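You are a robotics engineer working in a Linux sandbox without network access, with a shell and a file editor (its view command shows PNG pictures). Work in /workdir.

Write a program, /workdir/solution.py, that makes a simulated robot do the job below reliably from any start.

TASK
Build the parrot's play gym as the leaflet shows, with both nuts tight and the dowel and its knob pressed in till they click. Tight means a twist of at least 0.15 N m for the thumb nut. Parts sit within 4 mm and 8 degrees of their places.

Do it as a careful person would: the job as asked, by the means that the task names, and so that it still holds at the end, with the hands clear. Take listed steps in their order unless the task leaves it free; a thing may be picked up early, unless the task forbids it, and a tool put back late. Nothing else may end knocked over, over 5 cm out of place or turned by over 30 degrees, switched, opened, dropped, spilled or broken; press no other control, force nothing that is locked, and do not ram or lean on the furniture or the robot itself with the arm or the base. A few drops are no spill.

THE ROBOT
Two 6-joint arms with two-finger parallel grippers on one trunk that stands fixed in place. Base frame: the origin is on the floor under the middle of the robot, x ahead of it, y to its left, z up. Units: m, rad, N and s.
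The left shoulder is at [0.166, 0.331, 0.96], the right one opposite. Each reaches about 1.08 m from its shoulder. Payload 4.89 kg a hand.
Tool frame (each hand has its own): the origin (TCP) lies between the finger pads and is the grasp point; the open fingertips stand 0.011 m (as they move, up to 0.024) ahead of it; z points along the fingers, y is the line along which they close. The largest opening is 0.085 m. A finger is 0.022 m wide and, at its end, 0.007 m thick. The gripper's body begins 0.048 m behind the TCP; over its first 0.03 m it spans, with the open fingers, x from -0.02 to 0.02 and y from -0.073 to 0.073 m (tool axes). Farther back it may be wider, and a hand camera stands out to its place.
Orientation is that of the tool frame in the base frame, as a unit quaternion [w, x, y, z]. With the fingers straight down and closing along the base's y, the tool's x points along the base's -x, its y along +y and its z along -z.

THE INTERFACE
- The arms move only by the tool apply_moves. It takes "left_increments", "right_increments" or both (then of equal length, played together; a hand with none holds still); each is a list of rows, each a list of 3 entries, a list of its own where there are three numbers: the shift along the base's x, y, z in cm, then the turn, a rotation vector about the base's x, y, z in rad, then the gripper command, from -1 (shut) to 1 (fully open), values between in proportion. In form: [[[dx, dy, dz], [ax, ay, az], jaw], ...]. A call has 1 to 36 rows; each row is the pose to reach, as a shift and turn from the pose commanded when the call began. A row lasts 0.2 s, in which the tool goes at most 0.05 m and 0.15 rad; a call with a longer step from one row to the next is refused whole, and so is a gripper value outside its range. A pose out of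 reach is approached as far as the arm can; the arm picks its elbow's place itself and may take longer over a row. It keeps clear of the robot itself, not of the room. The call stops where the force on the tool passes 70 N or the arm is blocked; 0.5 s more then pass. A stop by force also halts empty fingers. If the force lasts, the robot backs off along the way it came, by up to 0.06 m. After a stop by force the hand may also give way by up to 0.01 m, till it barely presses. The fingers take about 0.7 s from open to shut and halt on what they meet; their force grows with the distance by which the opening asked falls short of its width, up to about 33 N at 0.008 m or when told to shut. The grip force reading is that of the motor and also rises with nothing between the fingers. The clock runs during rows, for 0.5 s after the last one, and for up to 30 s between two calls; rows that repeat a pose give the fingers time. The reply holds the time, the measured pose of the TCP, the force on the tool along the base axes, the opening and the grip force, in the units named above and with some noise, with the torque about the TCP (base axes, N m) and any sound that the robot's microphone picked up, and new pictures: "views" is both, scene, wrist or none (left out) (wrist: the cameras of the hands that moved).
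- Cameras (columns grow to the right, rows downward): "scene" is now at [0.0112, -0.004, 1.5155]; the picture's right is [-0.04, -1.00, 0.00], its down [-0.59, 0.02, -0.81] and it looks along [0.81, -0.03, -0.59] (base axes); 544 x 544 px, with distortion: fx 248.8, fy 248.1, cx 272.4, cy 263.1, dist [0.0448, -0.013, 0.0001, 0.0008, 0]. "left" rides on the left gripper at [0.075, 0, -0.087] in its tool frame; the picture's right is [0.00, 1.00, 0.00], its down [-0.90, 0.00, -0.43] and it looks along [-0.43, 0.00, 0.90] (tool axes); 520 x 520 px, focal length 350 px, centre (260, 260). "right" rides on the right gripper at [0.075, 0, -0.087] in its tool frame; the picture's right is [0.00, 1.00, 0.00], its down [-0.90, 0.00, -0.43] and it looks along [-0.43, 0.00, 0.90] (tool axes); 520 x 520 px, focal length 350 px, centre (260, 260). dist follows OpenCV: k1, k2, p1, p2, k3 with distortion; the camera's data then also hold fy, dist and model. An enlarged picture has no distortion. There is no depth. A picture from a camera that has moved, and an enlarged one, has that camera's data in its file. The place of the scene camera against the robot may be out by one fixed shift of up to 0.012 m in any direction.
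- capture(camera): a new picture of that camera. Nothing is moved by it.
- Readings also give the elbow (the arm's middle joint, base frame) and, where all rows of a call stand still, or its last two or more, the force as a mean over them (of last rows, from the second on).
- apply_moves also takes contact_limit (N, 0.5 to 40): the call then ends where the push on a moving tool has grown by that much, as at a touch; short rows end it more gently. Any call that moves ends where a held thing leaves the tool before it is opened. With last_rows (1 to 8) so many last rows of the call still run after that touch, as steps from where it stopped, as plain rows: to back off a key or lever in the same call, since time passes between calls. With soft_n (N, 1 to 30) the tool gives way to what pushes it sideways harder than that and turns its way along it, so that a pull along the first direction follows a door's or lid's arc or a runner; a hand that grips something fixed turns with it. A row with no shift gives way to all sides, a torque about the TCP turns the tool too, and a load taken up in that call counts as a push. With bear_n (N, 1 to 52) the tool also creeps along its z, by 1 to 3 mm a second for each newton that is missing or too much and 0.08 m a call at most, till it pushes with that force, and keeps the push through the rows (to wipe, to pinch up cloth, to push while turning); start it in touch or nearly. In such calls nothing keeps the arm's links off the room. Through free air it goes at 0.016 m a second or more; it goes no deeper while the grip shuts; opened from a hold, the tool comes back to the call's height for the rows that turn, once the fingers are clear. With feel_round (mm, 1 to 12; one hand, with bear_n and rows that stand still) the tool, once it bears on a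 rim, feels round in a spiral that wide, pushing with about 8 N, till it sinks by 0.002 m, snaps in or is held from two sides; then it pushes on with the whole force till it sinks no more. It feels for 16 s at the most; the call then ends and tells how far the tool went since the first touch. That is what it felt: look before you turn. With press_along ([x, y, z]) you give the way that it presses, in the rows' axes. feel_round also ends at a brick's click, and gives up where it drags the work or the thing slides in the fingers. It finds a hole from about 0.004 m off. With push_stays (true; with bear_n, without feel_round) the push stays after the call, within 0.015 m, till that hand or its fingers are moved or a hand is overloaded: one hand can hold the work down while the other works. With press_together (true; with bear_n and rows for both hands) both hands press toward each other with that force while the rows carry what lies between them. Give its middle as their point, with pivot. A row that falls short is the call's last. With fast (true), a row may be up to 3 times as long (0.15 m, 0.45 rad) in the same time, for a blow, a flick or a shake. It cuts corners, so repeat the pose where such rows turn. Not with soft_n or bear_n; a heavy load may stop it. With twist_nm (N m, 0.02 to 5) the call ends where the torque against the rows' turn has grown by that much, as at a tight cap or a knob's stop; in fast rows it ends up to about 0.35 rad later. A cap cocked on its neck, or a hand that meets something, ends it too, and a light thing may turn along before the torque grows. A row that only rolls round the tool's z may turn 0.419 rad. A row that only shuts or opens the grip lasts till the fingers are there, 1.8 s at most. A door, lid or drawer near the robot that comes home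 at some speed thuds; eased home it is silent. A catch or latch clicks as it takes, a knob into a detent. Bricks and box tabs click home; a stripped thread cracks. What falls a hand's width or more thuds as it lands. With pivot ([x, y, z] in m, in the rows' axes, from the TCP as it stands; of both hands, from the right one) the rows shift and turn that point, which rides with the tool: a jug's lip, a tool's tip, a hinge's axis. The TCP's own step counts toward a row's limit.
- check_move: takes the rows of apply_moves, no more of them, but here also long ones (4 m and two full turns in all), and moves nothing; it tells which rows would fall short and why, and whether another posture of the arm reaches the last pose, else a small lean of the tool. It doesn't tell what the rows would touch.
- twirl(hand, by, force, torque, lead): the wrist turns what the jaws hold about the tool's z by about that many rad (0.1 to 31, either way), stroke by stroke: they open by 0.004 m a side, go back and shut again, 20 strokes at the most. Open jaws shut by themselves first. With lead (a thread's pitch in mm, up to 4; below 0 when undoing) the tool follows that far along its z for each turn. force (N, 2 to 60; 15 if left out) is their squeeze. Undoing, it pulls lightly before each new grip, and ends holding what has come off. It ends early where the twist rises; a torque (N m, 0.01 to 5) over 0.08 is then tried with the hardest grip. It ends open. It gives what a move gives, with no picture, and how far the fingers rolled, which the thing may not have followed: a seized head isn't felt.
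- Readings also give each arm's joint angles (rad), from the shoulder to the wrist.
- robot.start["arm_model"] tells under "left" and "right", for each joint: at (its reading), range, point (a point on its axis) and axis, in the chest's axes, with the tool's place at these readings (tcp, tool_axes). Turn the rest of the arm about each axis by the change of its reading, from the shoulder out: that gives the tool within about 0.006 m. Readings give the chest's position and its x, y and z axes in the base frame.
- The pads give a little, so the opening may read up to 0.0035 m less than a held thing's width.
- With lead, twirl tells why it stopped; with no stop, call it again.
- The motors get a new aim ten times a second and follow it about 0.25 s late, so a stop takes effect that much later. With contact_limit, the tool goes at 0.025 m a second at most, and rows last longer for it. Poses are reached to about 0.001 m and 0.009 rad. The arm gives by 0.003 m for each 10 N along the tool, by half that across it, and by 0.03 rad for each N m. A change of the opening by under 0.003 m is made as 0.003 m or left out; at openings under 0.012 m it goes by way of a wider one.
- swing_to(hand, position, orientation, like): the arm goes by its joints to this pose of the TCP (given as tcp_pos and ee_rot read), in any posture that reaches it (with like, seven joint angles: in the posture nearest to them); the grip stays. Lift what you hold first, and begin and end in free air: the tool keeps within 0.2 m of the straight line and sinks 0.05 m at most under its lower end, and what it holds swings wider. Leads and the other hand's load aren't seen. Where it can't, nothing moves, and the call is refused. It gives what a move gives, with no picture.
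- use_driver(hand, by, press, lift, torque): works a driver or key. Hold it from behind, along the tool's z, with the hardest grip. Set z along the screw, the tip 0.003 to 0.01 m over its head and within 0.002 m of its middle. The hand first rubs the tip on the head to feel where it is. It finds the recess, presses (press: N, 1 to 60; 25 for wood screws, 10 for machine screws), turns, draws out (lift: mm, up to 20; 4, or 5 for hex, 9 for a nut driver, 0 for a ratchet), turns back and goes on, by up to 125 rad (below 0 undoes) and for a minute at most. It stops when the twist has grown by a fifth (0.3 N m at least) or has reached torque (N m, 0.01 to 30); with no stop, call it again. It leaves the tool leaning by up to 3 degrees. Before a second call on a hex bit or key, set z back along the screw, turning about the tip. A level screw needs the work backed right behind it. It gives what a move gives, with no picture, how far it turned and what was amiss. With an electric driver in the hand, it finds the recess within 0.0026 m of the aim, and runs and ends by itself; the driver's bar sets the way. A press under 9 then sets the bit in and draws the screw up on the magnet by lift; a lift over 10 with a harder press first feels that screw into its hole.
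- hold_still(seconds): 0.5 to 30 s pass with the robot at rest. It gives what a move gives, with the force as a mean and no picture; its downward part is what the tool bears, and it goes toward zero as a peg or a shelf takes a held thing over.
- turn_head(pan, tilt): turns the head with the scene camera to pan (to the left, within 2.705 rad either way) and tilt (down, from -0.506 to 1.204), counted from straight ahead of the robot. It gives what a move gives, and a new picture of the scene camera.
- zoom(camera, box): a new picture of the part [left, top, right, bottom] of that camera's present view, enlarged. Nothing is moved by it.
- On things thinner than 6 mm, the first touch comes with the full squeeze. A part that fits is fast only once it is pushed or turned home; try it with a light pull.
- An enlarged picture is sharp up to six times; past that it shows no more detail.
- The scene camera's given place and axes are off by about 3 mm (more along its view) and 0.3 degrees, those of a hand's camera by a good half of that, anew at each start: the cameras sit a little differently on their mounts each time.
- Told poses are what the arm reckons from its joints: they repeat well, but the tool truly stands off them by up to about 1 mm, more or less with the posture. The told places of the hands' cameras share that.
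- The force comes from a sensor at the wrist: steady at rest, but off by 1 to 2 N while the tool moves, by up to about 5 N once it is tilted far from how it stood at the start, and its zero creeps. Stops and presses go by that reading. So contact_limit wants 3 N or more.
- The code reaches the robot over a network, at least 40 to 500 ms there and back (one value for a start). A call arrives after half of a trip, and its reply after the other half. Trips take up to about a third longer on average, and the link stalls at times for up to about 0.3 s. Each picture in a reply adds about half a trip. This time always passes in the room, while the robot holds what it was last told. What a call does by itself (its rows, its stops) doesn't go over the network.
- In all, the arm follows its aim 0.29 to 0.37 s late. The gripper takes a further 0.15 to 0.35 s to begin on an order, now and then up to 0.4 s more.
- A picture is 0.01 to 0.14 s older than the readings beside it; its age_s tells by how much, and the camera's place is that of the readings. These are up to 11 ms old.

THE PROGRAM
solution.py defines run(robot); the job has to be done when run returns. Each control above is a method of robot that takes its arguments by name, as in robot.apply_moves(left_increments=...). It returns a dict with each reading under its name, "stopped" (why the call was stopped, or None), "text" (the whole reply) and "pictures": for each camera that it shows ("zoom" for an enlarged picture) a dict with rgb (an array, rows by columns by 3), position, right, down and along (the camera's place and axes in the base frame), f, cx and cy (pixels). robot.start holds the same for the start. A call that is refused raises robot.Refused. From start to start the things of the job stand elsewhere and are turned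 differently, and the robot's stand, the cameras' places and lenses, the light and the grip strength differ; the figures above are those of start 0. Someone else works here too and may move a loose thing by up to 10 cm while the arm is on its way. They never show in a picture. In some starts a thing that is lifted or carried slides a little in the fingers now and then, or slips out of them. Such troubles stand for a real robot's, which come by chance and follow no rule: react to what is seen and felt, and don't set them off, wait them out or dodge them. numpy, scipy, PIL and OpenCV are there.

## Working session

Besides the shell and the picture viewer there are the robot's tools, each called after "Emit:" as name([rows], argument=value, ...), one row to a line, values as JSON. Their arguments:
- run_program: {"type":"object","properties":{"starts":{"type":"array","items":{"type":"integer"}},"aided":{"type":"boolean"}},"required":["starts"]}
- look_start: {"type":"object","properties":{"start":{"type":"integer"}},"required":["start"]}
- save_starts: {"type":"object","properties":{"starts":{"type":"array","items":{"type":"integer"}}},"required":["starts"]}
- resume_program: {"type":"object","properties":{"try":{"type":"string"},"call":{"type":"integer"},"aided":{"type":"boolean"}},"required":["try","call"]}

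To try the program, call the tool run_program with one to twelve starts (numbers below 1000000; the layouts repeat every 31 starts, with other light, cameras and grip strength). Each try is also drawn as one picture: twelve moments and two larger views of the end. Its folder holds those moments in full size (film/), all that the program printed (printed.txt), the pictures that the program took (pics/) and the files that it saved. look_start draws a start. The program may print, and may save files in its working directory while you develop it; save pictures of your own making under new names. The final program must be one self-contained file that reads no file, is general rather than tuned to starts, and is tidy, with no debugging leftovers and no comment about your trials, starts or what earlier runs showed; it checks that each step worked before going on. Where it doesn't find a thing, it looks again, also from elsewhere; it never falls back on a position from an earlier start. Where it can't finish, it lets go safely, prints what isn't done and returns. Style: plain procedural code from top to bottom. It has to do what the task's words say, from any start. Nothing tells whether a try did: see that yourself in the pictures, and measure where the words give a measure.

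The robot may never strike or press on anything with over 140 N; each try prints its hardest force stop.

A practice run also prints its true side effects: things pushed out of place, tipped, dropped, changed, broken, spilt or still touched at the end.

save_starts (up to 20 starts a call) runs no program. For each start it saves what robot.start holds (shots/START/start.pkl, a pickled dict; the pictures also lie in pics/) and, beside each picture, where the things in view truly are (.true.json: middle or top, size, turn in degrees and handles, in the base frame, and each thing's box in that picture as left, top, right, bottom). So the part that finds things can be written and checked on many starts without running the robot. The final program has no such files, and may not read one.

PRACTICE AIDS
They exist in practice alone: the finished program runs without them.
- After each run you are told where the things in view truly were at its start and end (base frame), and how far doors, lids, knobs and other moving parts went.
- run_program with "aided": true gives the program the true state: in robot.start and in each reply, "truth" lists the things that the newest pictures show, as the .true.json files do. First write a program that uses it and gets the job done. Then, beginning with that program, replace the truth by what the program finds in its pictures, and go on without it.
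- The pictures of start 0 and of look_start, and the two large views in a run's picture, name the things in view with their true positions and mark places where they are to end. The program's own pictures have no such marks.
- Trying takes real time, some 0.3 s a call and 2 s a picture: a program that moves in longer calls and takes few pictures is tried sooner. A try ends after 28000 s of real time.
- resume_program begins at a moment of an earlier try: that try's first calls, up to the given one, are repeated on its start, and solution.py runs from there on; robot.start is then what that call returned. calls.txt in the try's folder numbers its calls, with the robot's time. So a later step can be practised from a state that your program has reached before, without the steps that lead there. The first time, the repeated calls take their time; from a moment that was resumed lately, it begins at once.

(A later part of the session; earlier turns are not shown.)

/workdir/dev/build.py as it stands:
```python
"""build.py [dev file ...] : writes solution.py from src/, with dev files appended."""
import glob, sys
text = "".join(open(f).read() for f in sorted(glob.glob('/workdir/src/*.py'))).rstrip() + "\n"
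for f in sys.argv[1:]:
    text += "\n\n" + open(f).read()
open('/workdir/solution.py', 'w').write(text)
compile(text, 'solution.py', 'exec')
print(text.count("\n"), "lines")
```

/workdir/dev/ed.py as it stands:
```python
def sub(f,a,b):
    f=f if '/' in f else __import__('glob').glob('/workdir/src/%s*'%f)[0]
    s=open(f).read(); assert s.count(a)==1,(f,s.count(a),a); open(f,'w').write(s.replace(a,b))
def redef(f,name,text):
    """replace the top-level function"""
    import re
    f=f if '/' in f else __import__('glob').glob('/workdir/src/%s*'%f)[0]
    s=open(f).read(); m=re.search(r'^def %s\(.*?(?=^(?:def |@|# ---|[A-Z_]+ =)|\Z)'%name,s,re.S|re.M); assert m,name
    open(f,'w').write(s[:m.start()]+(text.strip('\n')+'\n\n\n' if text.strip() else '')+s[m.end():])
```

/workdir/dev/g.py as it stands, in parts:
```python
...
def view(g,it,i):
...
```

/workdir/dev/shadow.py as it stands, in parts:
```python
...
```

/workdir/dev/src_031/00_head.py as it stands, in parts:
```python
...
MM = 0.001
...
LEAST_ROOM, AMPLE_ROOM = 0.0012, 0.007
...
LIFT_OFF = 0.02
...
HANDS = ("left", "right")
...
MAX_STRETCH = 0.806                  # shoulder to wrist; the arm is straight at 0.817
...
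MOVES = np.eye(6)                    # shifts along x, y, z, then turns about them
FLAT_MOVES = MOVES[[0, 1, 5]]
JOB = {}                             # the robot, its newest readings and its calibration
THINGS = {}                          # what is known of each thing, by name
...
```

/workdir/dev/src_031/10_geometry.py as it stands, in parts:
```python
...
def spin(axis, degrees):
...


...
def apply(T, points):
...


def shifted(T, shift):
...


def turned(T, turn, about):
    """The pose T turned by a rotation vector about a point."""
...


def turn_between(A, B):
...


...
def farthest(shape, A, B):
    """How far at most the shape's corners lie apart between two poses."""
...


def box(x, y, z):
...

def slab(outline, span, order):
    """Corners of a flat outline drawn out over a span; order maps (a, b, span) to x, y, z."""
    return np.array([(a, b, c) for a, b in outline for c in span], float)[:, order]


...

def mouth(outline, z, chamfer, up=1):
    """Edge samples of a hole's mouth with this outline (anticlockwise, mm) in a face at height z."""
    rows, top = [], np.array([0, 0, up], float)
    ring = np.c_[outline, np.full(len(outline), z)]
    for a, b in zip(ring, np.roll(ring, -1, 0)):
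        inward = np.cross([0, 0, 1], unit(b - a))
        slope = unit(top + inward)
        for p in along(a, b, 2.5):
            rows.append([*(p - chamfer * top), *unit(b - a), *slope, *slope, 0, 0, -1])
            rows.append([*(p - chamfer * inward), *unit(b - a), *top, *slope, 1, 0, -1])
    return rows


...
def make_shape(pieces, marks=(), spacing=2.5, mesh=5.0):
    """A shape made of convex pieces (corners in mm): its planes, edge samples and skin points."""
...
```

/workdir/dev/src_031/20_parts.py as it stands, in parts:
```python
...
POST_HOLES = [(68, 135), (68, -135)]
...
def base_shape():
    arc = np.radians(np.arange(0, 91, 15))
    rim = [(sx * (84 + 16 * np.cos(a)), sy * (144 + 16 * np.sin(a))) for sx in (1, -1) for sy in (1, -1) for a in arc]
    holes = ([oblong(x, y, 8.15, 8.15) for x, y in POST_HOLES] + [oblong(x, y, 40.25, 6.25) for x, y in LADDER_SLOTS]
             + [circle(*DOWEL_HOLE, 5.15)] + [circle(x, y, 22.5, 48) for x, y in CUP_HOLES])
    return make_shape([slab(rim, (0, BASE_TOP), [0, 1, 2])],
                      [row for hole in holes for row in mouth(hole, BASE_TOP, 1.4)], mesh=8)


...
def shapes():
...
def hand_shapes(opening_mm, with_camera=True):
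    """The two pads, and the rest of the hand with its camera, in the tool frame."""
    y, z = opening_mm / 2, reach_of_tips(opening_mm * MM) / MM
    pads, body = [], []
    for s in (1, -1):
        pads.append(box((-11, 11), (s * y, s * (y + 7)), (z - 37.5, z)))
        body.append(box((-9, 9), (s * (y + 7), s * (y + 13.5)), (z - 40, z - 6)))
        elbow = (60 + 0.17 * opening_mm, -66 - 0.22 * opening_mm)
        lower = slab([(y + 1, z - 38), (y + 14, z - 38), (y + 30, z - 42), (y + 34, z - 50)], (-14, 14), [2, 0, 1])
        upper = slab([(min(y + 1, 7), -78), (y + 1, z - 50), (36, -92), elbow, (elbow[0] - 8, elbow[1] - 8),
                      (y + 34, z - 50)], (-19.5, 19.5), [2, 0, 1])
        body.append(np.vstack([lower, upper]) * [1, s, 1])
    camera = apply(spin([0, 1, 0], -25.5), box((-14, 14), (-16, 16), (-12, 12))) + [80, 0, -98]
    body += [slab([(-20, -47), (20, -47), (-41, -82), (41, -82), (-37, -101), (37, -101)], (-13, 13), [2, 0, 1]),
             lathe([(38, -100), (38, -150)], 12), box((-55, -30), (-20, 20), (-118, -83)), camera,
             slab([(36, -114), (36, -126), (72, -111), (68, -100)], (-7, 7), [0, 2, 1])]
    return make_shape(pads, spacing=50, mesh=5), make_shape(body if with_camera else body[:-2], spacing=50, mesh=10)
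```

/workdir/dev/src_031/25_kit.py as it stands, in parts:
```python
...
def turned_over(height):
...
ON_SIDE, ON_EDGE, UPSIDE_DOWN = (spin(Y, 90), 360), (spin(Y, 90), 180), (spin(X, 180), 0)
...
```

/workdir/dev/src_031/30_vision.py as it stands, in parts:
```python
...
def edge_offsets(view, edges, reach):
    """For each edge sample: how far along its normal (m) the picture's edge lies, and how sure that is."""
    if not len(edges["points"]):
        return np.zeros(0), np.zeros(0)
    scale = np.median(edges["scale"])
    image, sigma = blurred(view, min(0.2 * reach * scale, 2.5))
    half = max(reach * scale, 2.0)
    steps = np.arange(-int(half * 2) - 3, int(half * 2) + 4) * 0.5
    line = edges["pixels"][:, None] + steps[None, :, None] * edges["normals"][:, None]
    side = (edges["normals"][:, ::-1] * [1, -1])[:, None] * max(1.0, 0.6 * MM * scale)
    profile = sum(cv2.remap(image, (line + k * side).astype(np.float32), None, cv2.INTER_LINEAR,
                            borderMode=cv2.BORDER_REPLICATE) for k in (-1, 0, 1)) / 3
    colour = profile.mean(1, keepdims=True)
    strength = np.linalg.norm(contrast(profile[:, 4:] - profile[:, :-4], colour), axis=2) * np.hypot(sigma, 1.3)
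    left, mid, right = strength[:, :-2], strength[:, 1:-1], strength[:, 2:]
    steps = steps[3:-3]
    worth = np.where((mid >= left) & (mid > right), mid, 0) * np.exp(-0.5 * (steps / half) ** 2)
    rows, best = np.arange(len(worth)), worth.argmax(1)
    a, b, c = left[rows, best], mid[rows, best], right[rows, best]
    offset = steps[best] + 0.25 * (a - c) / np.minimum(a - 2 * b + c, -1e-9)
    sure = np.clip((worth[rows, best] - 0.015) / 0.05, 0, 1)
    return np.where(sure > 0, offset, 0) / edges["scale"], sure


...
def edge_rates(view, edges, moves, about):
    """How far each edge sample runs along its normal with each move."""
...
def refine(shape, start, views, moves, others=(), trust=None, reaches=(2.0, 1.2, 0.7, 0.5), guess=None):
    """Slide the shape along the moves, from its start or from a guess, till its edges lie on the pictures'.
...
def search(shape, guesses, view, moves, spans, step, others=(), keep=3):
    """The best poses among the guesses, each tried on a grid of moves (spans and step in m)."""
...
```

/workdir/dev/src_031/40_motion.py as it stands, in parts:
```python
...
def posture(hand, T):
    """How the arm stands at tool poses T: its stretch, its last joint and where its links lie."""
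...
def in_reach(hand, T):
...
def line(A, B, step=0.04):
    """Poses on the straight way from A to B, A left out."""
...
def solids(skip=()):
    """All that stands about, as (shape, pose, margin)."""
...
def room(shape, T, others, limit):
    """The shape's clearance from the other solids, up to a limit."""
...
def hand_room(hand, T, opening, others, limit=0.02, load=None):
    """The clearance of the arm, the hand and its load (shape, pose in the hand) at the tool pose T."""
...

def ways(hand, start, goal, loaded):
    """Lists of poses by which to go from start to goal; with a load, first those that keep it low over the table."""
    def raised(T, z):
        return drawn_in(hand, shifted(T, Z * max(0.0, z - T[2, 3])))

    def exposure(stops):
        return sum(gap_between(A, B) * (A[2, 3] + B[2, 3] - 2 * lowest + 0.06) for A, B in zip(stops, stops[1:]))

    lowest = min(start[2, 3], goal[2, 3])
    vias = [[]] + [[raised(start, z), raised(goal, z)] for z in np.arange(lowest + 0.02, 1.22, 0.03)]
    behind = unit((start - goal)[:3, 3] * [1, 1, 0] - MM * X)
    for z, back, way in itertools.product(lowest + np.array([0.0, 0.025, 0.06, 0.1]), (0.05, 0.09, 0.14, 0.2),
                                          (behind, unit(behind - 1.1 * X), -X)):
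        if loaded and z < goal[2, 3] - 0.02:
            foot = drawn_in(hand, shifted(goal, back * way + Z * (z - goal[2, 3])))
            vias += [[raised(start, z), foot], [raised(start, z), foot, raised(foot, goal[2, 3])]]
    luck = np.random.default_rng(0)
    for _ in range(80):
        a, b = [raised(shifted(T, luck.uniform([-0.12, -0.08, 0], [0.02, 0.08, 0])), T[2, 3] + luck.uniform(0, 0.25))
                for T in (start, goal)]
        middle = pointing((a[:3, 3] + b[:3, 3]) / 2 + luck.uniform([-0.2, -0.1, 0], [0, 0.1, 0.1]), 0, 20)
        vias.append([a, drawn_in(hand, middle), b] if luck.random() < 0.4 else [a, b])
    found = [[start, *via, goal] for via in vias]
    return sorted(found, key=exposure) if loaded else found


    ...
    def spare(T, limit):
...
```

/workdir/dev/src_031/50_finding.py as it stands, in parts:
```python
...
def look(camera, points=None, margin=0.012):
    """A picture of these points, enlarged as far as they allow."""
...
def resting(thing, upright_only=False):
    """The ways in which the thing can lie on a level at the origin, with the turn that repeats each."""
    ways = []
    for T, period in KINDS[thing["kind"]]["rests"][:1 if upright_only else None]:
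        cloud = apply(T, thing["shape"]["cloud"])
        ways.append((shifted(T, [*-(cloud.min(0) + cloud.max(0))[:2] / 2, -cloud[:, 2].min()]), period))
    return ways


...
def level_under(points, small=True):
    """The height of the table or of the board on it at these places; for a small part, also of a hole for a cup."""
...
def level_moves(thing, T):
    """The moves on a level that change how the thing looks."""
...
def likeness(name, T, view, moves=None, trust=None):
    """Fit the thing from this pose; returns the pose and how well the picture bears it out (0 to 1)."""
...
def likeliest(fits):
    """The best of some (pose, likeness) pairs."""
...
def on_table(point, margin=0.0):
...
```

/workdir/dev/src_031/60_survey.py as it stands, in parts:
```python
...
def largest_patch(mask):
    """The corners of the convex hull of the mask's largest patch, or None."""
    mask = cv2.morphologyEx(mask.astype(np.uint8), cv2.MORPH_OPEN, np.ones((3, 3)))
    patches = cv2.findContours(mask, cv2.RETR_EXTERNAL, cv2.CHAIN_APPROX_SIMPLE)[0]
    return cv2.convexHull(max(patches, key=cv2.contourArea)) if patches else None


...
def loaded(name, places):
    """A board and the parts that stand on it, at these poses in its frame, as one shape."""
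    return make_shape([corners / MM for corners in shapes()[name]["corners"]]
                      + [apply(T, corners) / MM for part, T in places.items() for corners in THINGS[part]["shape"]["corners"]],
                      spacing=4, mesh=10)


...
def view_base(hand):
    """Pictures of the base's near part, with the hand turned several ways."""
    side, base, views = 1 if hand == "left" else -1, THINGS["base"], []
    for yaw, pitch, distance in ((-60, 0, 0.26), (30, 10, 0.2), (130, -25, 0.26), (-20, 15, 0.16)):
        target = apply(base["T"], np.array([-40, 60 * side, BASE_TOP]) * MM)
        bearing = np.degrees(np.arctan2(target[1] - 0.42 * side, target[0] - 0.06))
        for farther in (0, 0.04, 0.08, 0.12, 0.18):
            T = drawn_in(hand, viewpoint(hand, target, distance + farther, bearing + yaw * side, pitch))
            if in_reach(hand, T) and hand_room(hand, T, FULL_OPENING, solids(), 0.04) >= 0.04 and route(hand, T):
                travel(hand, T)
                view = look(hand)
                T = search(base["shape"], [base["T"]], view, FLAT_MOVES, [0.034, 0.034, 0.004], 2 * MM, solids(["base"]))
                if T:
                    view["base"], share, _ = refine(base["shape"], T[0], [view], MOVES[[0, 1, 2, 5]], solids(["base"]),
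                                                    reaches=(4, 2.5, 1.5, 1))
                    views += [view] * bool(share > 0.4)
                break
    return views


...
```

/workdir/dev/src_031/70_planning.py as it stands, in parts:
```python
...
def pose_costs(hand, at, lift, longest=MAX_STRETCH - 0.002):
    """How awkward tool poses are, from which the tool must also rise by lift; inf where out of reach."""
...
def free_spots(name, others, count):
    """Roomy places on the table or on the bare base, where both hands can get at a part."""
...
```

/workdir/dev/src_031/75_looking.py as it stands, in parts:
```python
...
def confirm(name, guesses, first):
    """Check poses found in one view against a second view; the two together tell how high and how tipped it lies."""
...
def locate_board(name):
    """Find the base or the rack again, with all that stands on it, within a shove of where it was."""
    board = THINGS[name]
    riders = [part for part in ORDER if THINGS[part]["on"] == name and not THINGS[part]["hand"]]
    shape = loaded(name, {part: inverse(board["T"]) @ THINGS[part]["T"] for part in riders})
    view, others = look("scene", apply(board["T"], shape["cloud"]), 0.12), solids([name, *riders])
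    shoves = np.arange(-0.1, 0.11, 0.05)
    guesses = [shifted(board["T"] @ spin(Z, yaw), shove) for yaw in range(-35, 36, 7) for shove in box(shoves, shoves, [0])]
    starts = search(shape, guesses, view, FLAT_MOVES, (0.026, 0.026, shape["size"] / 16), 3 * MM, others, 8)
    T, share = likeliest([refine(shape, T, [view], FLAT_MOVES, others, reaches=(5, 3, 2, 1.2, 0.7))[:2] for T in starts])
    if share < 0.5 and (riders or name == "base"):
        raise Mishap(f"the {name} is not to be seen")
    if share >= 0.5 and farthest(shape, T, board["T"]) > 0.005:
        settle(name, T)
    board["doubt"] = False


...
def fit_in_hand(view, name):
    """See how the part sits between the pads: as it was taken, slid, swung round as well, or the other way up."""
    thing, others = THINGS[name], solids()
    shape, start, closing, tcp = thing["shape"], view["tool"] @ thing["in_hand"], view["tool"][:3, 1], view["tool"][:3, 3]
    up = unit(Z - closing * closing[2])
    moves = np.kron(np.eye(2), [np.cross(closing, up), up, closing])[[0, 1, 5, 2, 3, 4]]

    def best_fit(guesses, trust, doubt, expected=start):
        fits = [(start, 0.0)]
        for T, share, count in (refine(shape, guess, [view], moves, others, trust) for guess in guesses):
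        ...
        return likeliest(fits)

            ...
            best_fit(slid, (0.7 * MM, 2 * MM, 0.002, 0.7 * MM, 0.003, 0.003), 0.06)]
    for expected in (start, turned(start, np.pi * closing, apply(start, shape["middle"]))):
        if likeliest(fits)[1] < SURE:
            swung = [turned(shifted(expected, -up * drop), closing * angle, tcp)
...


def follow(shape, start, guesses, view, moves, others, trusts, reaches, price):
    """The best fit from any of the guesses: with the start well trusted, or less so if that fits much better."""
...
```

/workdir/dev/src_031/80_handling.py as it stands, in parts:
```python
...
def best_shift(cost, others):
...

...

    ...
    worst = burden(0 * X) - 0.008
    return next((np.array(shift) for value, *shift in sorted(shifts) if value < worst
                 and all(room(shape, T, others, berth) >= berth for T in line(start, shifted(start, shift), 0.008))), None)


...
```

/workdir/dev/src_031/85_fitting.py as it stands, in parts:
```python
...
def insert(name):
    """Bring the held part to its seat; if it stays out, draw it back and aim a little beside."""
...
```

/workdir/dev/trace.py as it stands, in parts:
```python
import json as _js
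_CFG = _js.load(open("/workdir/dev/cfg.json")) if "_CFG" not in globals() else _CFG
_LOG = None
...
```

```bash
cd /workdir; cat > /tmp/e1.py <<'E'
import sys; sys.path.insert(0,'/workdir/dev')
from ed import *
sub('10','''def slab(outline, span, order):
    """Corners of a flat outline drawn out over a span; order maps (a, b, span) to x, y, z."""
    return np.array([(a, b, c) for a, b in outline for c in span], float)[:, order]''',
'''def slab(polygon, span, order):
    """Corners of a polygon drawn out over a span; order maps (a, b, span) to x, y, z."""
    return np.array([(a, b, c) for a, b in polygon for c in span], float)[:, order]''')
sub('10','''def mouth(outline, z, chamfer, up=1):
    """Edge samples of a hole's mouth with this outline (anticlockwise, mm) in a face at height z."""''',
'''def mouth(polygon, z, chamfer, up=1):
    """Edge samples of a hole's mouth, given as a polygon (anticlockwise, mm) in a face at height z."""''')
sub('10','np.c_[outline, np.full(len(outline), z)]','np.c_[polygon, np.full(len(polygon), z)]')
sub('20','''    arc = np.radians(np.arange(0, 91, 15))
    rim = [(sx * (84 + 16 * np.cos(a)), sy * (144 + 16 * np.sin(a))) for sx in (1, -1) for sy in (1, -1) for a in arc]''',
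'''    rim = [(sx * (84 + 16 * np.cos(a)), sy * (144 + 16 * np.sin(a)))
           for sx in (1, -1) for sy in (1, -1) for a in np.radians(np.arange(0, 91, 15))]''')
sub('20','lower = slab([(y + 1, z - 38)','finger = slab([(y + 1, z - 38)')
sub('20','''        upper = slab([(min(y + 1, 7), -78), (y + 1, z - 50), (36, -92), elbow, (elbow[0] - 8, elbow[1] - 8),
                      (y + 34, z - 50)], (-19.5, 19.5), [2, 0, 1])
        body.append(np.vstack([lower, upper]) * [1, s, 1])''',
'''        links = slab([(min(y + 1, 7), -78), (y + 1, z - 50), (36, -92), elbow, (elbow[0] - 8, elbow[1] - 8),
                      (y + 34, z - 50)], (-19.5, 19.5), [2, 0, 1])
        body.append(np.vstack([finger, links]) * [1, s, 1])''')
sub('30','    line = edges["pixels"][:, None]','    probes = edges["pixels"][:, None]')
sub('30','(line + k * side)','(probes + k * side)')
sub('40','def ways(hand, start, goal, loaded):','def ways(hand, start, goal, laden):')
sub('40','if loaded and z <','if laden and z <')
sub('40','key=exposure) if loaded else','key=exposure) if laden else')
sub('50','''    ways = []
    for T, period''','''    rests = []
    for T, period''')
sub('50','''        ways.append((shifted(T, [*-(cloud.min(0) + cloud.max(0))[:2] / 2, -cloud[:, 2].min()]), period))
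    return ways''','''        rests.append((shifted(T, [*-(cloud.min(0) + cloud.max(0))[:2] / 2, -cloud[:, 2].min()]), period))
    return rests''')
sub('60','''    patches = cv2.findContours(mask, cv2.RETR_EXTERNAL, cv2.CHAIN_APPROX_SIMPLE)[0]
    return cv2.convexHull(max(patches, key=cv2.contourArea)) if patches else None''',
'''    contours = cv2.findContours(mask, cv2.RETR_EXTERNAL, cv2.CHAIN_APPROX_SIMPLE)[0]
    return cv2.convexHull(max(contours, key=cv2.contourArea)) if contours else None''')
E
python /tmp/e1.py; python dev/build.py; awk 'length>120{print FILENAME": "FNR": "$0}' src/*.py | sed 's#src/##; s#_[a-z]*.py##'
```

```text
2530 lines
25: 46:     "hexagon": kind(6, pinches_at((9, 15), X, 34.3) + [((0, 0, 9), Y, 39.6, 3)], [ON_EDGE], 1000, flips=turned_over(18)),
25: 49:     "cup": kind(ROUND, [((0, 0, 35), Y, 49.8, 0), ((0, 0, 6), Y, 43.8, 2)], [UPSIDE_DOWN, (spin(Y, 85), 360)], 1900, 0.25),
25: 66:         *[(f"{side} nut", "nut", "white", (*hole, 168), (post,), 8) for side, hole, post in zip(HANDS, POST_HOLES, posts)],
30: 158:         view[key] = np.array([255 * cv2.GaussianBlur(one, (0, 0), 0.6 * key[1]) + 0.49 for one in clear]).astype(np.uint8)
30: 163:     """All blends of the moves within their spans, a step apart (m); and how far a unit of each move shifts the shape."""
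30: 165:     axes = [np.arange(-np.ceil(span / step), np.ceil(span / step) + 1) * step / lever for span, lever in zip(spans, levers)]
40: 272:                 if spare(T, berth + MM) < min(berth, *[own + 0.1 * np.linalg.norm(T[:3, 3] - end) for end, own in ends]):
50: 138:     T, share, count = refine(thing["shape"], T, [view], level_moves(thing, T) if moves is None else moves, others, trust)
50: 150:     return max((likeness(name, start, view) for start in starts), key=lambda fit: fit[1] - 12 * farthest(shape, fit[0], T))
50: 186:             fits = [likeness(name, refine(shape, T, [view], FLAT_MOVES, others, reaches=(2 * step / MM, step / MM))[0], view)
50: 193:     """The likeliest pose of a large part that may lean any way, within a few centimetres of a point; and its likeness."""
60: 97:                       + [apply(T, corners) / MM for part, T in places.items() for corners in THINGS[part]["shape"]["corners"]],
60: 118:             rates[:, seat:seat + 6] = -edge_rates(view, edges, np.kron(np.eye(2), view["T"][:3, :3].T), view["T"][:3, 3])
60: 121:                 offsets = offsets + rates[:, :4] @ [*(view["base"] - start)[:3, 3], turn_between(start, view["base"])[2]]
60: 122:             terms.append((rates, offsets, sure * (0.02 if view["camera"] == "scene" else 0.2), slack * (10 if first else 1)))
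60: 128:             view["T"] = shifted(view["told"] @ JOB["correction"][view["camera"]], cameras[view["camera"]][2] + own_shift)
60: 143:                 T = search(base["shape"], [base["T"]], view, FLAT_MOVES, [0.034, 0.034, 0.004], 2 * MM, solids(["base"]))
70: 67:         costs[hand][usable] = pose_costs(hand, at[usable], lift, longest) + 0.5 * np.maximum(0, 2.5 - over_floor[usable])
70: 68:     return dict(name=name, T=T, gripped=gripped, gap=gap, lift=lift, others=others, at=at, costs=costs, hovers={}, barred=0)
70: 139:     """How far the points lie, seen from above, from the table's edge and the other solids; on the base, from its rim."""
70: 174:     for spot, (rest, period) in itertools.product(free_spots(name, others, 12 if thing["kind"] == "side" else 6), rests):
70: 178:             steady = (level_under(feet) == spot[2]).all() and all(on_table(p, 0.03) for p in feet[::1 + len(feet) // 40])
70: 222:     """A plan that lays the part down in the open; unless it is held already, at a place from where there is a way on."""
70: 307:                 if all(in_reach(hand, T) and hand_room(hand, shifted(T, -0.004 * Z), 0.0, others, LEAST_ROOM) >= LEAST_ROOM
75: 149:             fits.append(confirm(name, [find[0] for find, near in zip(finds, close) if near and find[2] is view][:3], view))
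75: 166:     guesses = [shifted(board["T"] @ spin(Z, yaw), shove) for yaw in range(-35, 36, 7) for shove in box(shoves, shoves, [0])]
75: 168:     T, share = likeliest([refine(shape, T, [view], FLAT_MOVES, others, reaches=(5, 3, 2, 1.2, 0.7))[:2] for T in starts])
75: 219:     shape, start, closing, tcp = thing["shape"], view["tool"] @ thing["in_hand"], view["tool"][:3, 1], view["tool"][:3, 3]
75: 240:                                  (4 * MM, 4 * MM, 0.05, 0.7 * MM, 0.02, 0.02), 0.15 + 0.05 * (expected is not start), expected))
75: 257:     T, share, count = follow(shape, start, guesses, view, FLAT_MOVES, others, (trust, 6 * trust), (4, 2.5, 1.5, 0.8, 0.5), 10)
75: 278:     """Measure the leaning dowel from two sides, or its knob from above; returns how far the top stands off its place."""
80: 152:                  and all(room(shape, T, others, berth) >= berth for T in line(start, shifted(start, shift), 0.008))), None)
85: 56:         if pose_costs(hand, T, LIFT_OFF) < np.inf and hand_room(hand, shifted(T, -0.012 * Z), 0.0, others, 0.004) >= 0.004:
85: 72:             if posture(hand, U)["stretch"] > MAX_STRETCH - 0.008 or hand_room(hand, U, opening, others, 2 * MM) < LEAST_ROOM:
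```

```bash
cd /workdir; cat > /tmp/e2.py <<'E'
import sys; sys.path.insert(0,'/workdir/dev')
from ed import *
sub('25','''[((0, 0, 9), Y, 39.6, 3)], [ON_EDGE], 1000, flips=turned_over(18)),''','''[((0, 0, 9), Y, 39.6, 3)], [ON_EDGE], 1000,
                    flips=turned_over(18)),''')
sub('25','''[UPSIDE_DOWN, (spin(Y, 85), 360)], 1900, 0.25),''','''[UPSIDE_DOWN, (spin(Y, 85), 360)], 1900,
                tinted=0.25),''')
sub('25','''(*hole, 168), (post,), 8) for side, hole, post in zip(HANDS, POST_HOLES, posts)],''','''(*hole, 168), (post,), 8)
          for side, hole, post in zip(HANDS, POST_HOLES, posts)],''')
sub('30','''        view[key] = np.array([255 * cv2.GaussianBlur(one, (0, 0), 0.6 * key[1]) + 0.49 for one in clear]).astype(np.uint8)''',
'''        spread = np.array([cv2.GaussianBlur(one, (0, 0), 0.6 * key[1]) for one in clear])
        view[key] = (255 * spread + 0.49).astype(np.uint8)''')
sub('30','''"""All blends of the moves within their spans, a step apart (m); and how far a unit of each move shifts the shape."""''',
'''"""All blends of the moves within their spans, a step (m) apart; and how far a unit of each shifts the shape."""''')
sub('30','''    axes = [np.arange(-np.ceil(span / step), np.ceil(span / step) + 1) * step / lever for span, lever in zip(spans, levers)]''',
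'''    counts = np.ceil(np.divide(spans, step))
    axes = [np.arange(-count, count + 1) * step / lever for count, lever in zip(counts, levers)]''')
sub('40','''                if spare(T, berth + MM) < min(berth, *[own + 0.1 * np.linalg.norm(T[:3, 3] - end) for end, own in ends]):
''','''                wanted = min(berth, *[own + 0.1 * np.linalg.norm(T[:3, 3] - end) for end, own in ends])
                if spare(T, berth + MM) < wanted:
''')
sub('50','''    T, share, count = refine(thing["shape"], T, [view], level_moves(thing, T) if moves is None else moves, others, trust)''',
'''    moves = level_moves(thing, T) if moves is None else moves
    T, share, count = refine(thing["shape"], T, [view], moves, others, trust)''')
sub('50','''    return max((likeness(name, start, view) for start in starts), key=lambda fit: fit[1] - 12 * farthest(shape, fit[0], T))''',
'''    fits = [likeness(name, start, view) for start in starts]
    return max(fits, key=lambda fit: fit[1] - 12 * farthest(shape, fit[0], T))''')
sub('50','''            fits = [likeness(name, refine(shape, T, [view], FLAT_MOVES, others, reaches=(2 * step / MM, step / MM))[0], view)
                    for T in search(shape, guesses, view, MOVES[:2], spans, step, others)]
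            found += [likeliest(fits)]''',
'''            rough = [refine(shape, T, [view], FLAT_MOVES, others, reaches=(2 * step / MM, step / MM))[0]
                     for T in search(shape, guesses, view, MOVES[:2], spans, step, others)]
            found.append(likeliest([likeness(name, T, view) for T in rough]))''')
sub('50','''"""The likeliest pose of a large part that may lean any way, within a few centimetres of a point; and its likeness."""''',
'''"""The likeliest pose, within some centimetres of a point, of a large part that may lean; and its likeness."""''')
sub('60','''    return make_shape([corners / MM for corners in shapes()[name]["corners"]]
                      + [apply(T, corners) / MM for part, T in places.items() for corners in THINGS[part]["shape"]["corners"]],
                      spacing=4, mesh=10)''','''    riders = [apply(T, corners) for part, T in places.items() for corners in THINGS[part]["shape"]["corners"]]
    return make_shape([corners / MM for corners in shapes()[name]["corners"] + riders], spacing=4, mesh=10)''')
sub('60','''            rates[:, seat:seat + 6] = -edge_rates(view, edges, np.kron(np.eye(2), view["T"][:3, :3].T), view["T"][:3, 3])
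''','''            camera_moves = np.kron(np.eye(2), view["T"][:3, :3].T)
            rates[:, seat:seat + 6] = -edge_rates(view, edges, camera_moves, view["T"][:3, 3])
''')
sub('60','''                offsets = offsets + rates[:, :4] @ [*(view["base"] - start)[:3, 3], turn_between(start, view["base"])[2]]
            terms.append((rates, offsets, sure * (0.02 if view["camera"] == "scene" else 0.2), slack * (10 if first else 1)))
''','''                seen_off = [*(view["base"] - start)[:3, 3], turn_between(start, view["base"])[2]]
                offsets, slack = offsets + rates[:, :4] @ seen_off, 10 * slack
            terms.append((rates, offsets, sure * (0.02 if view["camera"] == "scene" else 0.2), slack))
''')
sub('60','''            view["T"] = shifted(view["told"] @ JOB["correction"][view["camera"]], cameras[view["camera"]][2] + own_shift)
''','''            camera = view["camera"]
            view["T"] = shifted(view["told"] @ JOB["correction"][camera], cameras[camera][2] + own_shift)
''')
sub('60','''                view = look(hand)
                T = search(base["shape"], [base["T"]], view, FLAT_MOVES, [0.034, 0.034, 0.004], 2 * MM, solids(["base"]))
                if T:
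                    view["base"], share, _ = refine(base["shape"], T[0], [view], MOVES[[0, 1, 2, 5]], solids(["base"]),
                                                    reaches=(4, 2.5, 1.5, 1))
                    views += [view] * bool(share > 0.4)
''','''                view, others = look(hand), solids(["base"])
                rough = search(base["shape"], [base["T"]], view, FLAT_MOVES, [0.034, 0.034, 0.004], 2 * MM, others)
                if rough:
                    view["base"], share, _ = refine(base["shape"], rough[0], [view], MOVES[[0, 1, 2, 5]], others,
                                                    reaches=(4, 2.5, 1.5, 1))
                    if share > 0.4:
                        views.append(view)
''')
sub('70','''        costs[hand][usable] = pose_costs(hand, at[usable], lift, longest) + 0.5 * np.maximum(0, 2.5 - over_floor[usable])
    return dict(name=name, T=T, gripped=gripped, gap=gap, lift=lift, others=others, at=at, costs=costs, hovers={}, barred=0)''',
'''        costs[hand][usable] = (pose_costs(hand, at[usable], lift, longest)
                               + 0.5 * np.maximum(0, 2.5 - over_floor[usable]))
    return dict(name=name, T=T, gripped=gripped, gap=gap, lift=lift, others=others, at=at, costs=costs,
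                hovers={}, barred=0)''')
sub('70','''"""How far the points lie, seen from above, from the table's edge and the other solids; on the base, from its rim."""''',
'''"""How far the points lie, seen from above, from the table's edge, the other solids and the base's rim."""''')
sub('70','''    for spot, (rest, period) in itertools.product(free_spots(name, others, 12 if thing["kind"] == "side" else 6), rests):
''','''    spots = free_spots(name, others, 12 if thing["kind"] == "side" else 6)
    for spot, (rest, period) in itertools.product(spots, rests):
''')
sub('70','''            steady = (level_under(feet) == spot[2]).all() and all(on_table(p, 0.03) for p in feet[::1 + len(feet) // 40])
''','''            steady = ((level_under(feet) == spot[2]).all()
                      and all(on_table(foot, 0.03) for foot in feet[::1 + len(feet) // 40]))
''')
sub('70','''"""A plan that lays the part down in the open; unless it is held already, at a place from where there is a way on."""''',
'''"""A plan that lays the part down in the open; unless it is held already, where there is a way on from."""''')
sub('70','''                if all(in_reach(hand, T) and hand_room(hand, shifted(T, -0.004 * Z), 0.0, others, LEAST_ROOM) >= LEAST_ROOM
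''','''                if all(in_reach(hand, T)
                       and hand_room(hand, shifted(T, -0.004 * Z), 0.0, others, LEAST_ROOM) >= LEAST_ROOM
''')
sub('75','''            fits.append(confirm(name, [find[0] for find, near in zip(finds, close) if near and find[2] is view][:3], view))
''','''            guesses = [T for (T, _, found_in), near in zip(finds, close) if near and found_in is view]
            fits.append(confirm(name, guesses[:3], view))
''')
sub('75','''    shoves = np.arange(-0.1, 0.11, 0.05)
    guesses = [shifted(board["T"] @ spin(Z, yaw), shove) for yaw in range(-35, 36, 7) for shove in box(shoves, shoves, [0])]
''','''    shoves = box(np.arange(-0.1, 0.11, 0.05), np.arange(-0.1, 0.11, 0.05), [0])
    guesses = [shifted(board["T"] @ spin(Z, yaw), shove) for yaw in range(-35, 36, 7) for shove in shoves]
''')
sub('75','''    T, share = likeliest([refine(shape, T, [view], FLAT_MOVES, others, reaches=(5, 3, 2, 1.2, 0.7))[:2] for T in starts])
''','''    T, share = likeliest([refine(shape, start, [view], FLAT_MOVES, others, reaches=(5, 3, 2, 1.2, 0.7))[:2]
                          for start in starts])
''')
sub('75','''    shape, start, closing, tcp = thing["shape"], view["tool"] @ thing["in_hand"], view["tool"][:3, 1], view["tool"][:3, 3]
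''','''    shape, start = thing["shape"], view["tool"] @ thing["in_hand"]
    closing, tcp = view["tool"][:3, 1], view["tool"][:3, 3]
''')
sub('75','''    for expected in (start, turned(start, np.pi * closing, apply(start, shape["middle"]))):
''','''    for expected, doubt in ((start, 0.15), (turned(start, np.pi * closing, apply(start, shape["middle"])), 0.2)):
''')
sub('75','''0.7 * MM, 0.02, 0.02), 0.15 + 0.05 * (expected is not start), expected))''','''0.7 * MM, 0.02, 0.02), doubt, expected))''')
sub('75','''    T, share, count = follow(shape, start, guesses, view, FLAT_MOVES, others, (trust, 6 * trust), (4, 2.5, 1.5, 0.8, 0.5), 10)
''','''    trusts, reaches = (trust, 6 * trust), (4, 2.5, 1.5, 0.8, 0.5)
    T, share, count = follow(shape, start, guesses, view, FLAT_MOVES, others, trusts, reaches, 10)
''')
sub('75','''"""Measure the leaning dowel from two sides, or its knob from above; returns how far the top stands off its place."""''',
'''"""Measure the dowel from two sides, or its knob from above; returns how far the top stands off its place."""''')
sub('80','''    return next((np.array(shift) for value, *shift in sorted(shifts) if value < worst
                 and all(room(shape, T, others, berth) >= berth for T in line(start, shifted(start, shift), 0.008))), None)
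''','''    for value, *shift in sorted(shifts):
        path = line(start, shifted(start, shift), 0.008)
        if value < worst and all(room(shape, T, others, berth) >= berth for T in path):
            return np.array(shift)
    return None
''')
sub('85','''        if pose_costs(hand, T, LIFT_OFF) < np.inf and hand_room(hand, shifted(T, -0.012 * Z), 0.0, others, 0.004) >= 0.004:
''','''        pressed = shifted(T, -0.012 * Z)
        if pose_costs(hand, T, LIFT_OFF) < np.inf and hand_room(hand, pressed, 0.0, others, 0.004) >= 0.004:
''')
sub('85','''            if posture(hand, U)["stretch"] > MAX_STRETCH - 0.008 or hand_room(hand, U, opening, others, 2 * MM) < LEAST_ROOM:
''','''            if (posture(hand, U)["stretch"] > MAX_STRETCH - 0.008
                    or hand_room(hand, U, opening, others, 2 * MM) < LEAST_ROOM):
''')
E
python /tmp/e2.py; python dev/build.py; python dev/shadow.py; cat dev/replay.py; cat dev/t_steps.py | head -80
```

```text
2555 lines
import pickle, sys, cv2, numpy as np, glob
class Refused(Exception): pass
class End(BaseException): pass
def load(folder):
    items=[]
    with open(folder+'/log.pkl','rb') as f:
        while True:
            try: items.append(pickle.load(f))
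            except Exception: break
    return items
def dec(r):
    if isinstance(r,dict) and r.get('pictures'):
        r=dict(r,pictures={c:dict(p,rgb=cv2.imdecode(np.frombuffer(p['rgb'],np.uint8),1)) for c,p in r['pictures'].items()})
    return r
class Replay:
    offline=True; Refused=Refused
    def __init__(self,folder,first=1):
        self.items=load(folder); self.start=dec(self.items[0][2]); self.i=first
    def __getattr__(self,action):
        def f(**k):
            if self.i>=len(self.items): raise End('log ended')
            a,kk,r=self.items[self.i]
            if a!=action: raise End(f'diverged at {self.i}: {a} vs {action}')
            self.i+=1
            if isinstance(r,str): raise Refused(r)
            return dec(r)
        return f
def source(*dev):
    g={}
    for f in sorted(glob.glob('/workdir/src/*.py'))+list(dev):
        exec(compile(open(f).read(),f,'exec'),g)
    return g
_run0, _build_in0 = run, build_in
def set_up(robot): _set_up0(robot)
_GROUPS = [ORDER[:5], ORDER[5:11], ORDER[11:18], ORDER[18:19], ORDER[19:]]
def build_in(name):
    if name == _CFG.get("until"): return False
    if name in _CFG.get("skip", []):
        ORDER.remove(name); return True
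    if _build_in0(name): return True
    _say("GAVE UP", name); _save(name); print("gave up", name)
    if not _CFG.get("drop"): return False
    if THINGS[name]["hand"]: put_aside(name)
    group = next(g for g in _GROUPS if name in g)
    for n in group[group.index(name):]:
        if n in ORDER: ORDER.remove(n)
    return True
def run(robot):
    try:
        _run0(_Rec(robot))
    except Exception:
        print(_tb.format_exc()[-600:])
globals().update(_CFG.get("set", {}))

_fetch0 = fetch
def fetch(name):
    th = THINGS[name]
    if _CFG.get("forcedrag") and th.get("dropped") and th["T"] is not None and not th["on"] and not th.get("dragged"):
        th["dragged"] = True
        JOB["anyway"] = True
        try: done = drag(name)
        finally: JOB["anyway"] = False
        if done:
            take_stock(); return False
    return _fetch0(name)
_elbow0 = elbow_room
def elbow_room(points, others):
    if JOB.get("anyway") and not JOB.get("anyway2"):
        JOB["anyway2"] = True; return _elbow0(points, others) - 0.012
    return _elbow0(points, others)
_wrap("plan_drag", lambda *a: JOB.update(anyway2=False))
_wrap("play", lambda r, s, hand, poses, **k: k.get("bear_n") == 7 and _say(" dragged", _d(s, tool(hand)), _force(hand)), lambda hand, *a, **k: tool(hand))

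_work_in0 = work_in
def work_in(hand, name, goal):
    th = THINGS[name]; off = _CFG.get("offset", {}).get(th["kind"])
    if off is None or th.get("set off"): return _work_in0(hand, name, goal)
    th["set off"] = True
    off = np.array(off) * MM * (-1 if "left" in name else 1)
    _say("OFFSET", name, off)
    return _work_in0(hand, name, lambda h: shifted(goal(h), off))
```

Emit:
run_program(starts=[84], aided=false)

```text
start 84: the program ran to its end; ended at 507 s after 161 calls; force stops 0; side effects: none; picture: runs/032_start84/film.png
truly, at the start (base frame, m): play gym base middle [0.849, 0.015, 0.752], turned -95.0 degrees; perch post middle [0.873, 0.374, 0.841], turned -86.0 degrees; perch post middle [0.948, 0.38, 0.841], turned -86.0 degrees; long perch middle [0.67, -0.044, 0.749], turned -94.0 degrees; ladder side middle [0.912, 0.321, 0.814], turned -86.0 degrees; ladder side middle [0.916, 0.267, 0.814], turned -86.0 degrees; red rung middle [0.743, 0.376, 0.749], turned 31.0 degrees; yellow rung middle [0.738, 0.256, 0.749], turned -86.0 degrees; green rung middle [0.659, 0.257, 0.749], turned -75.0 degrees; blue rung middle [0.89, 0.472, 0.749], turned 170.0 degrees; blue chew block middle [0.914, -0.217, 0.749], turned -33.0 degrees; orange chew wheel middle [0.678, -0.267, 0.748], turned 67.0 degrees; purple chew block middle [0.709, -0.439, 0.749], turned -141.0 degrees; yellow chew wheel middle [0.978, -0.235, 0.748], turned -5.0 degrees; red chew block middle [0.863, -0.438, 0.749], turned 96.0 degrees; feed cup middle [1.006, -0.34, 0.758], turned 95.0 degrees
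truly, at the end (base frame, m): play gym base middle [0.849, 0.015, 0.752], turned -95.0 degrees; perch post middle [0.904, -0.126, 0.844], turned -95.0 degrees; perch post middle [0.929, 0.143, 0.845], turned -95.0 degrees; long perch middle [0.917, 0.007, 0.924], turned -96.0 degrees; ladder side middle [0.912, 0.321, 0.814], turned -86.0 degrees; ladder side middle [0.916, 0.267, 0.814], turned -86.0 degrees; red rung middle [0.743, 0.376, 0.749], turned 31.0 degrees; yellow rung middle [0.738, 0.256, 0.749], turned -86.0 degrees; green rung middle [0.659, 0.257, 0.749], turned -75.0 degrees; blue rung middle [0.89, 0.472, 0.749], turned 170.0 degrees; blue chew block middle [0.914, -0.217, 0.749], turned -33.0 degrees; orange chew wheel middle [0.678, -0.267, 0.748], turned 67.0 degrees; purple chew block middle [0.709, -0.439, 0.749], turned -141.0 degrees; yellow chew wheel middle [0.978, -0.235, 0.748], turned -5.0 degrees; red chew block middle [0.863, -0.438, 0.749], turned 96.0 degrees; feed cup middle [1.006, -0.34, 0.758], turned 95.0 degrees
there is no grip for the left nut
there is no grip for the left nut
there is no grip for the left nut
there is no grip for the left nut
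there is no grip for the left nut
there is no grip for the left nut
there is no grip for the left nut
there is no grip for the left nut
Not built in: left nut, right nut, right ladder side, left ladder side, red rung, yellow rung, green rung, blue rung, dowel, blue block, orange wheel, purple hexagon, yellow wheel, red block, green knob, back cup, front cup
```

View /workdir/runs/032_start84/film.png

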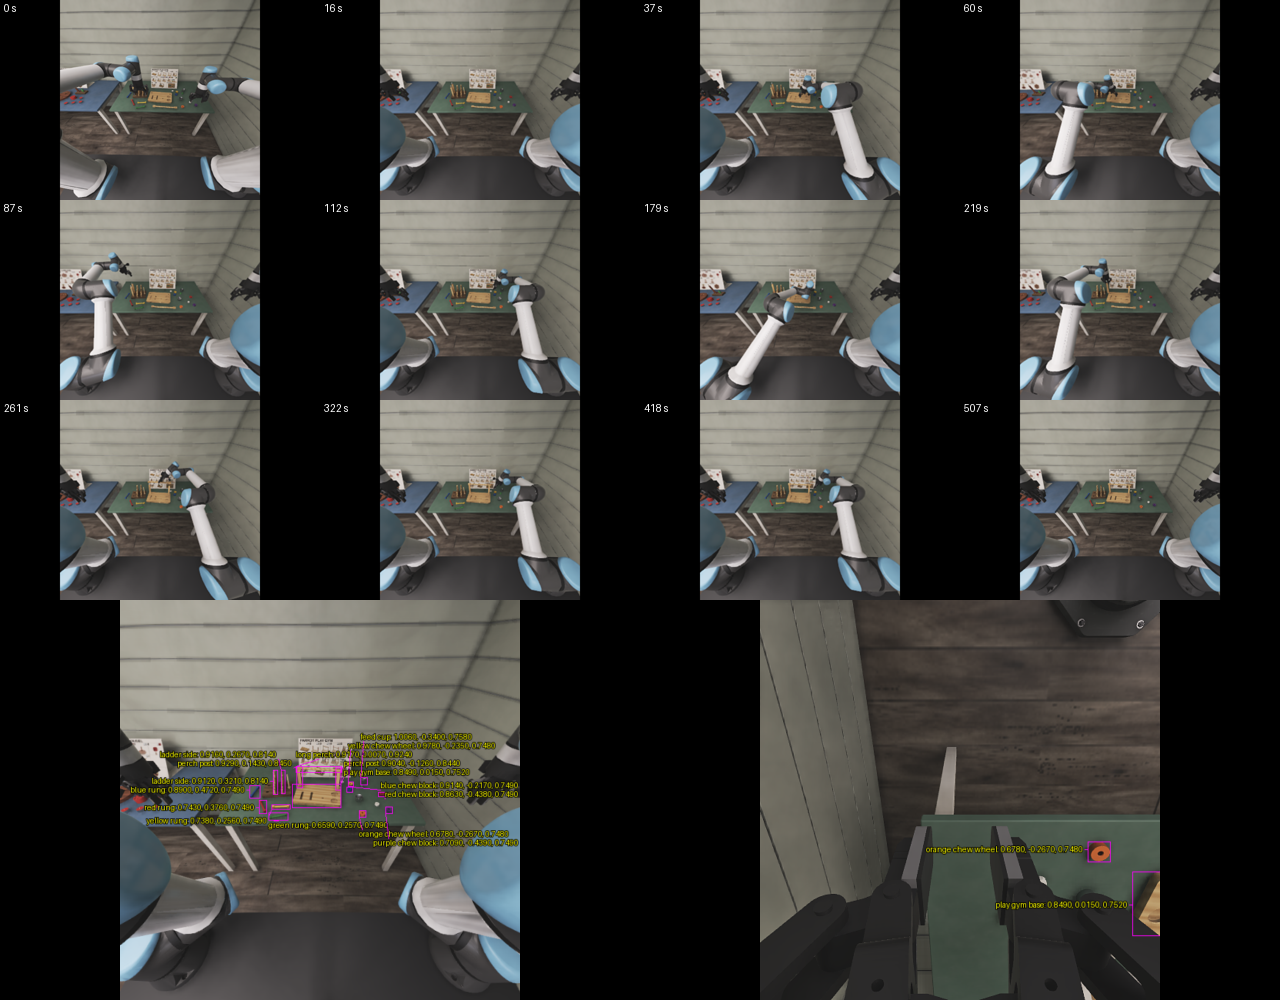

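```bash
cd /workdir; ls runs/032_start84 runs/032_start84/pics | head -70 | tr '\n' ' '; echo; sed -n 85,135p runs/032_start84/calls.txt | cut -c1-110; ls runs | grep -E "start(22|53)$"
```

```text
runs/032_start84: calls.txt film film.png pics printed.txt solution.py  runs/032_start84/pics: 000_left.json 000_left.png 000_right.json 000_right.png 000_scene.json 000_scene.png 004_scene.json 004_scene.png 005_zoom.json 005_zoom.png 006_zoom.json 006_zoom.png 007_zoom.json 007_zoom.png 011_right.json 011_right.png 013_right.json 013_right.png 016_right.json 016_right.png 019_right.json 019_right.png 023_left.json 023_left.png 026_left.json 026_left.png 028_left.json 028_left.png 031_left.json 031_left.png 033_zoom.json 033_zoom.png 035_zoom.json 035_zoom.png 036_zoom.json 036_zoom.png 037_zoom.json 037_zoom.png 039_zoom.json 039_zoom.png 040_zoom.json 040_zoom.png 043_zoom.json 043_zoom.png 045_zoom.json 045_zoom.png 049_zoom.json 049_zoom.png 052_zoom.json 052_zoom.png 056_zoom.json 056_zoom.png 059_zoom.json 059_zoom.png 060_zoom.json 060_zoom.png 061_zoom.json 061_zoom.png 063_left.json 063_left.png 072_left.json 
85 237.1 s zoom
86 237.2 s zoom
87 237.4 s zoom
88 242.1 s apply_moves
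89 242.2 s capture
90 244.1 s apply_moves
91 246.6 s apply_moves
92 247.9 s apply_moves
93 249.8 s apply_moves
94 258.2 s apply_moves
95 258.4 s capture
96 261.4 s apply_moves
97 261.5 s capture
98 266.9 s apply_moves
99 268.5 s apply_moves
100 270.2 s apply_moves
101 270.4 s capture
102 275.9 s apply_moves
103 276.0 s zoom
104 276.2 s zoom
105 276.3 s zoom
106 280.7 s zoom
107 280.9 s zoom
108 281.1 s zoom
109 294.1 s apply_moves
110 294.2 s zoom
111 297.3 s apply_moves
112 297.4 s zoom
113 308.8 s apply_moves
114 308.9 s zoom
115 309.0 s zoom
116 309.2 s zoom
117 322.1 s apply_moves
118 322.2 s zoom
119 325.8 s apply_moves
120 325.9 s zoom
121 337.3 s apply_moves
122 337.4 s zoom
123 337.6 s zoom
124 337.8 s zoom
125 351.2 s apply_moves
126 351.4 s zoom
127 355.1 s apply_moves
128 355.2 s zoom
129 367.6 s apply_moves
130 367.8 s zoom
131 368.0 s zoom
132 368.1 s zoom
133 382.7 s apply_moves
134 382.8 s zoom
135 386.3 s apply_moves
027_start53
```

```bash
cd /workdir; python - <<'E'
import cv2,numpy as np,glob
fs=['039_zoom','043_zoom','045_zoom','106_zoom','110_zoom','112_zoom']
ims=[cv2.resize(cv2.imread(f'runs/032_start84/pics/{f}.png'),(430,430)) for f in fs]
for im,f in zip(ims,fs): cv2.putText(im,f,(5,18),0,0.6,(0,255,255),1)
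cv2.imwrite('dev/a.png',np.vstack([np.hstack(ims[:3]),np.hstack(ims[3:])]))
E
grep -n "nut" runs/027_start53/trace.txt | head -5 | cut -c1-200
```

```text
3:[67 195s]  locate right nut False None None [ WARN:0@0.044] global loadsave.cpp:275 findDecoder imread_('runs/032_start84/pics/106_zoom.png'): can't open/read file: check file path/integrity
Traceback (most recent call last):
  File "<stdin>", line 3, in <module>
cv2.error: OpenCV(4.12.0) /io/opencv/modules/imgproc/src/resize.cpp:4208: error: (-215:Assertion failed) !ssize.empty() in function 'resize'
```

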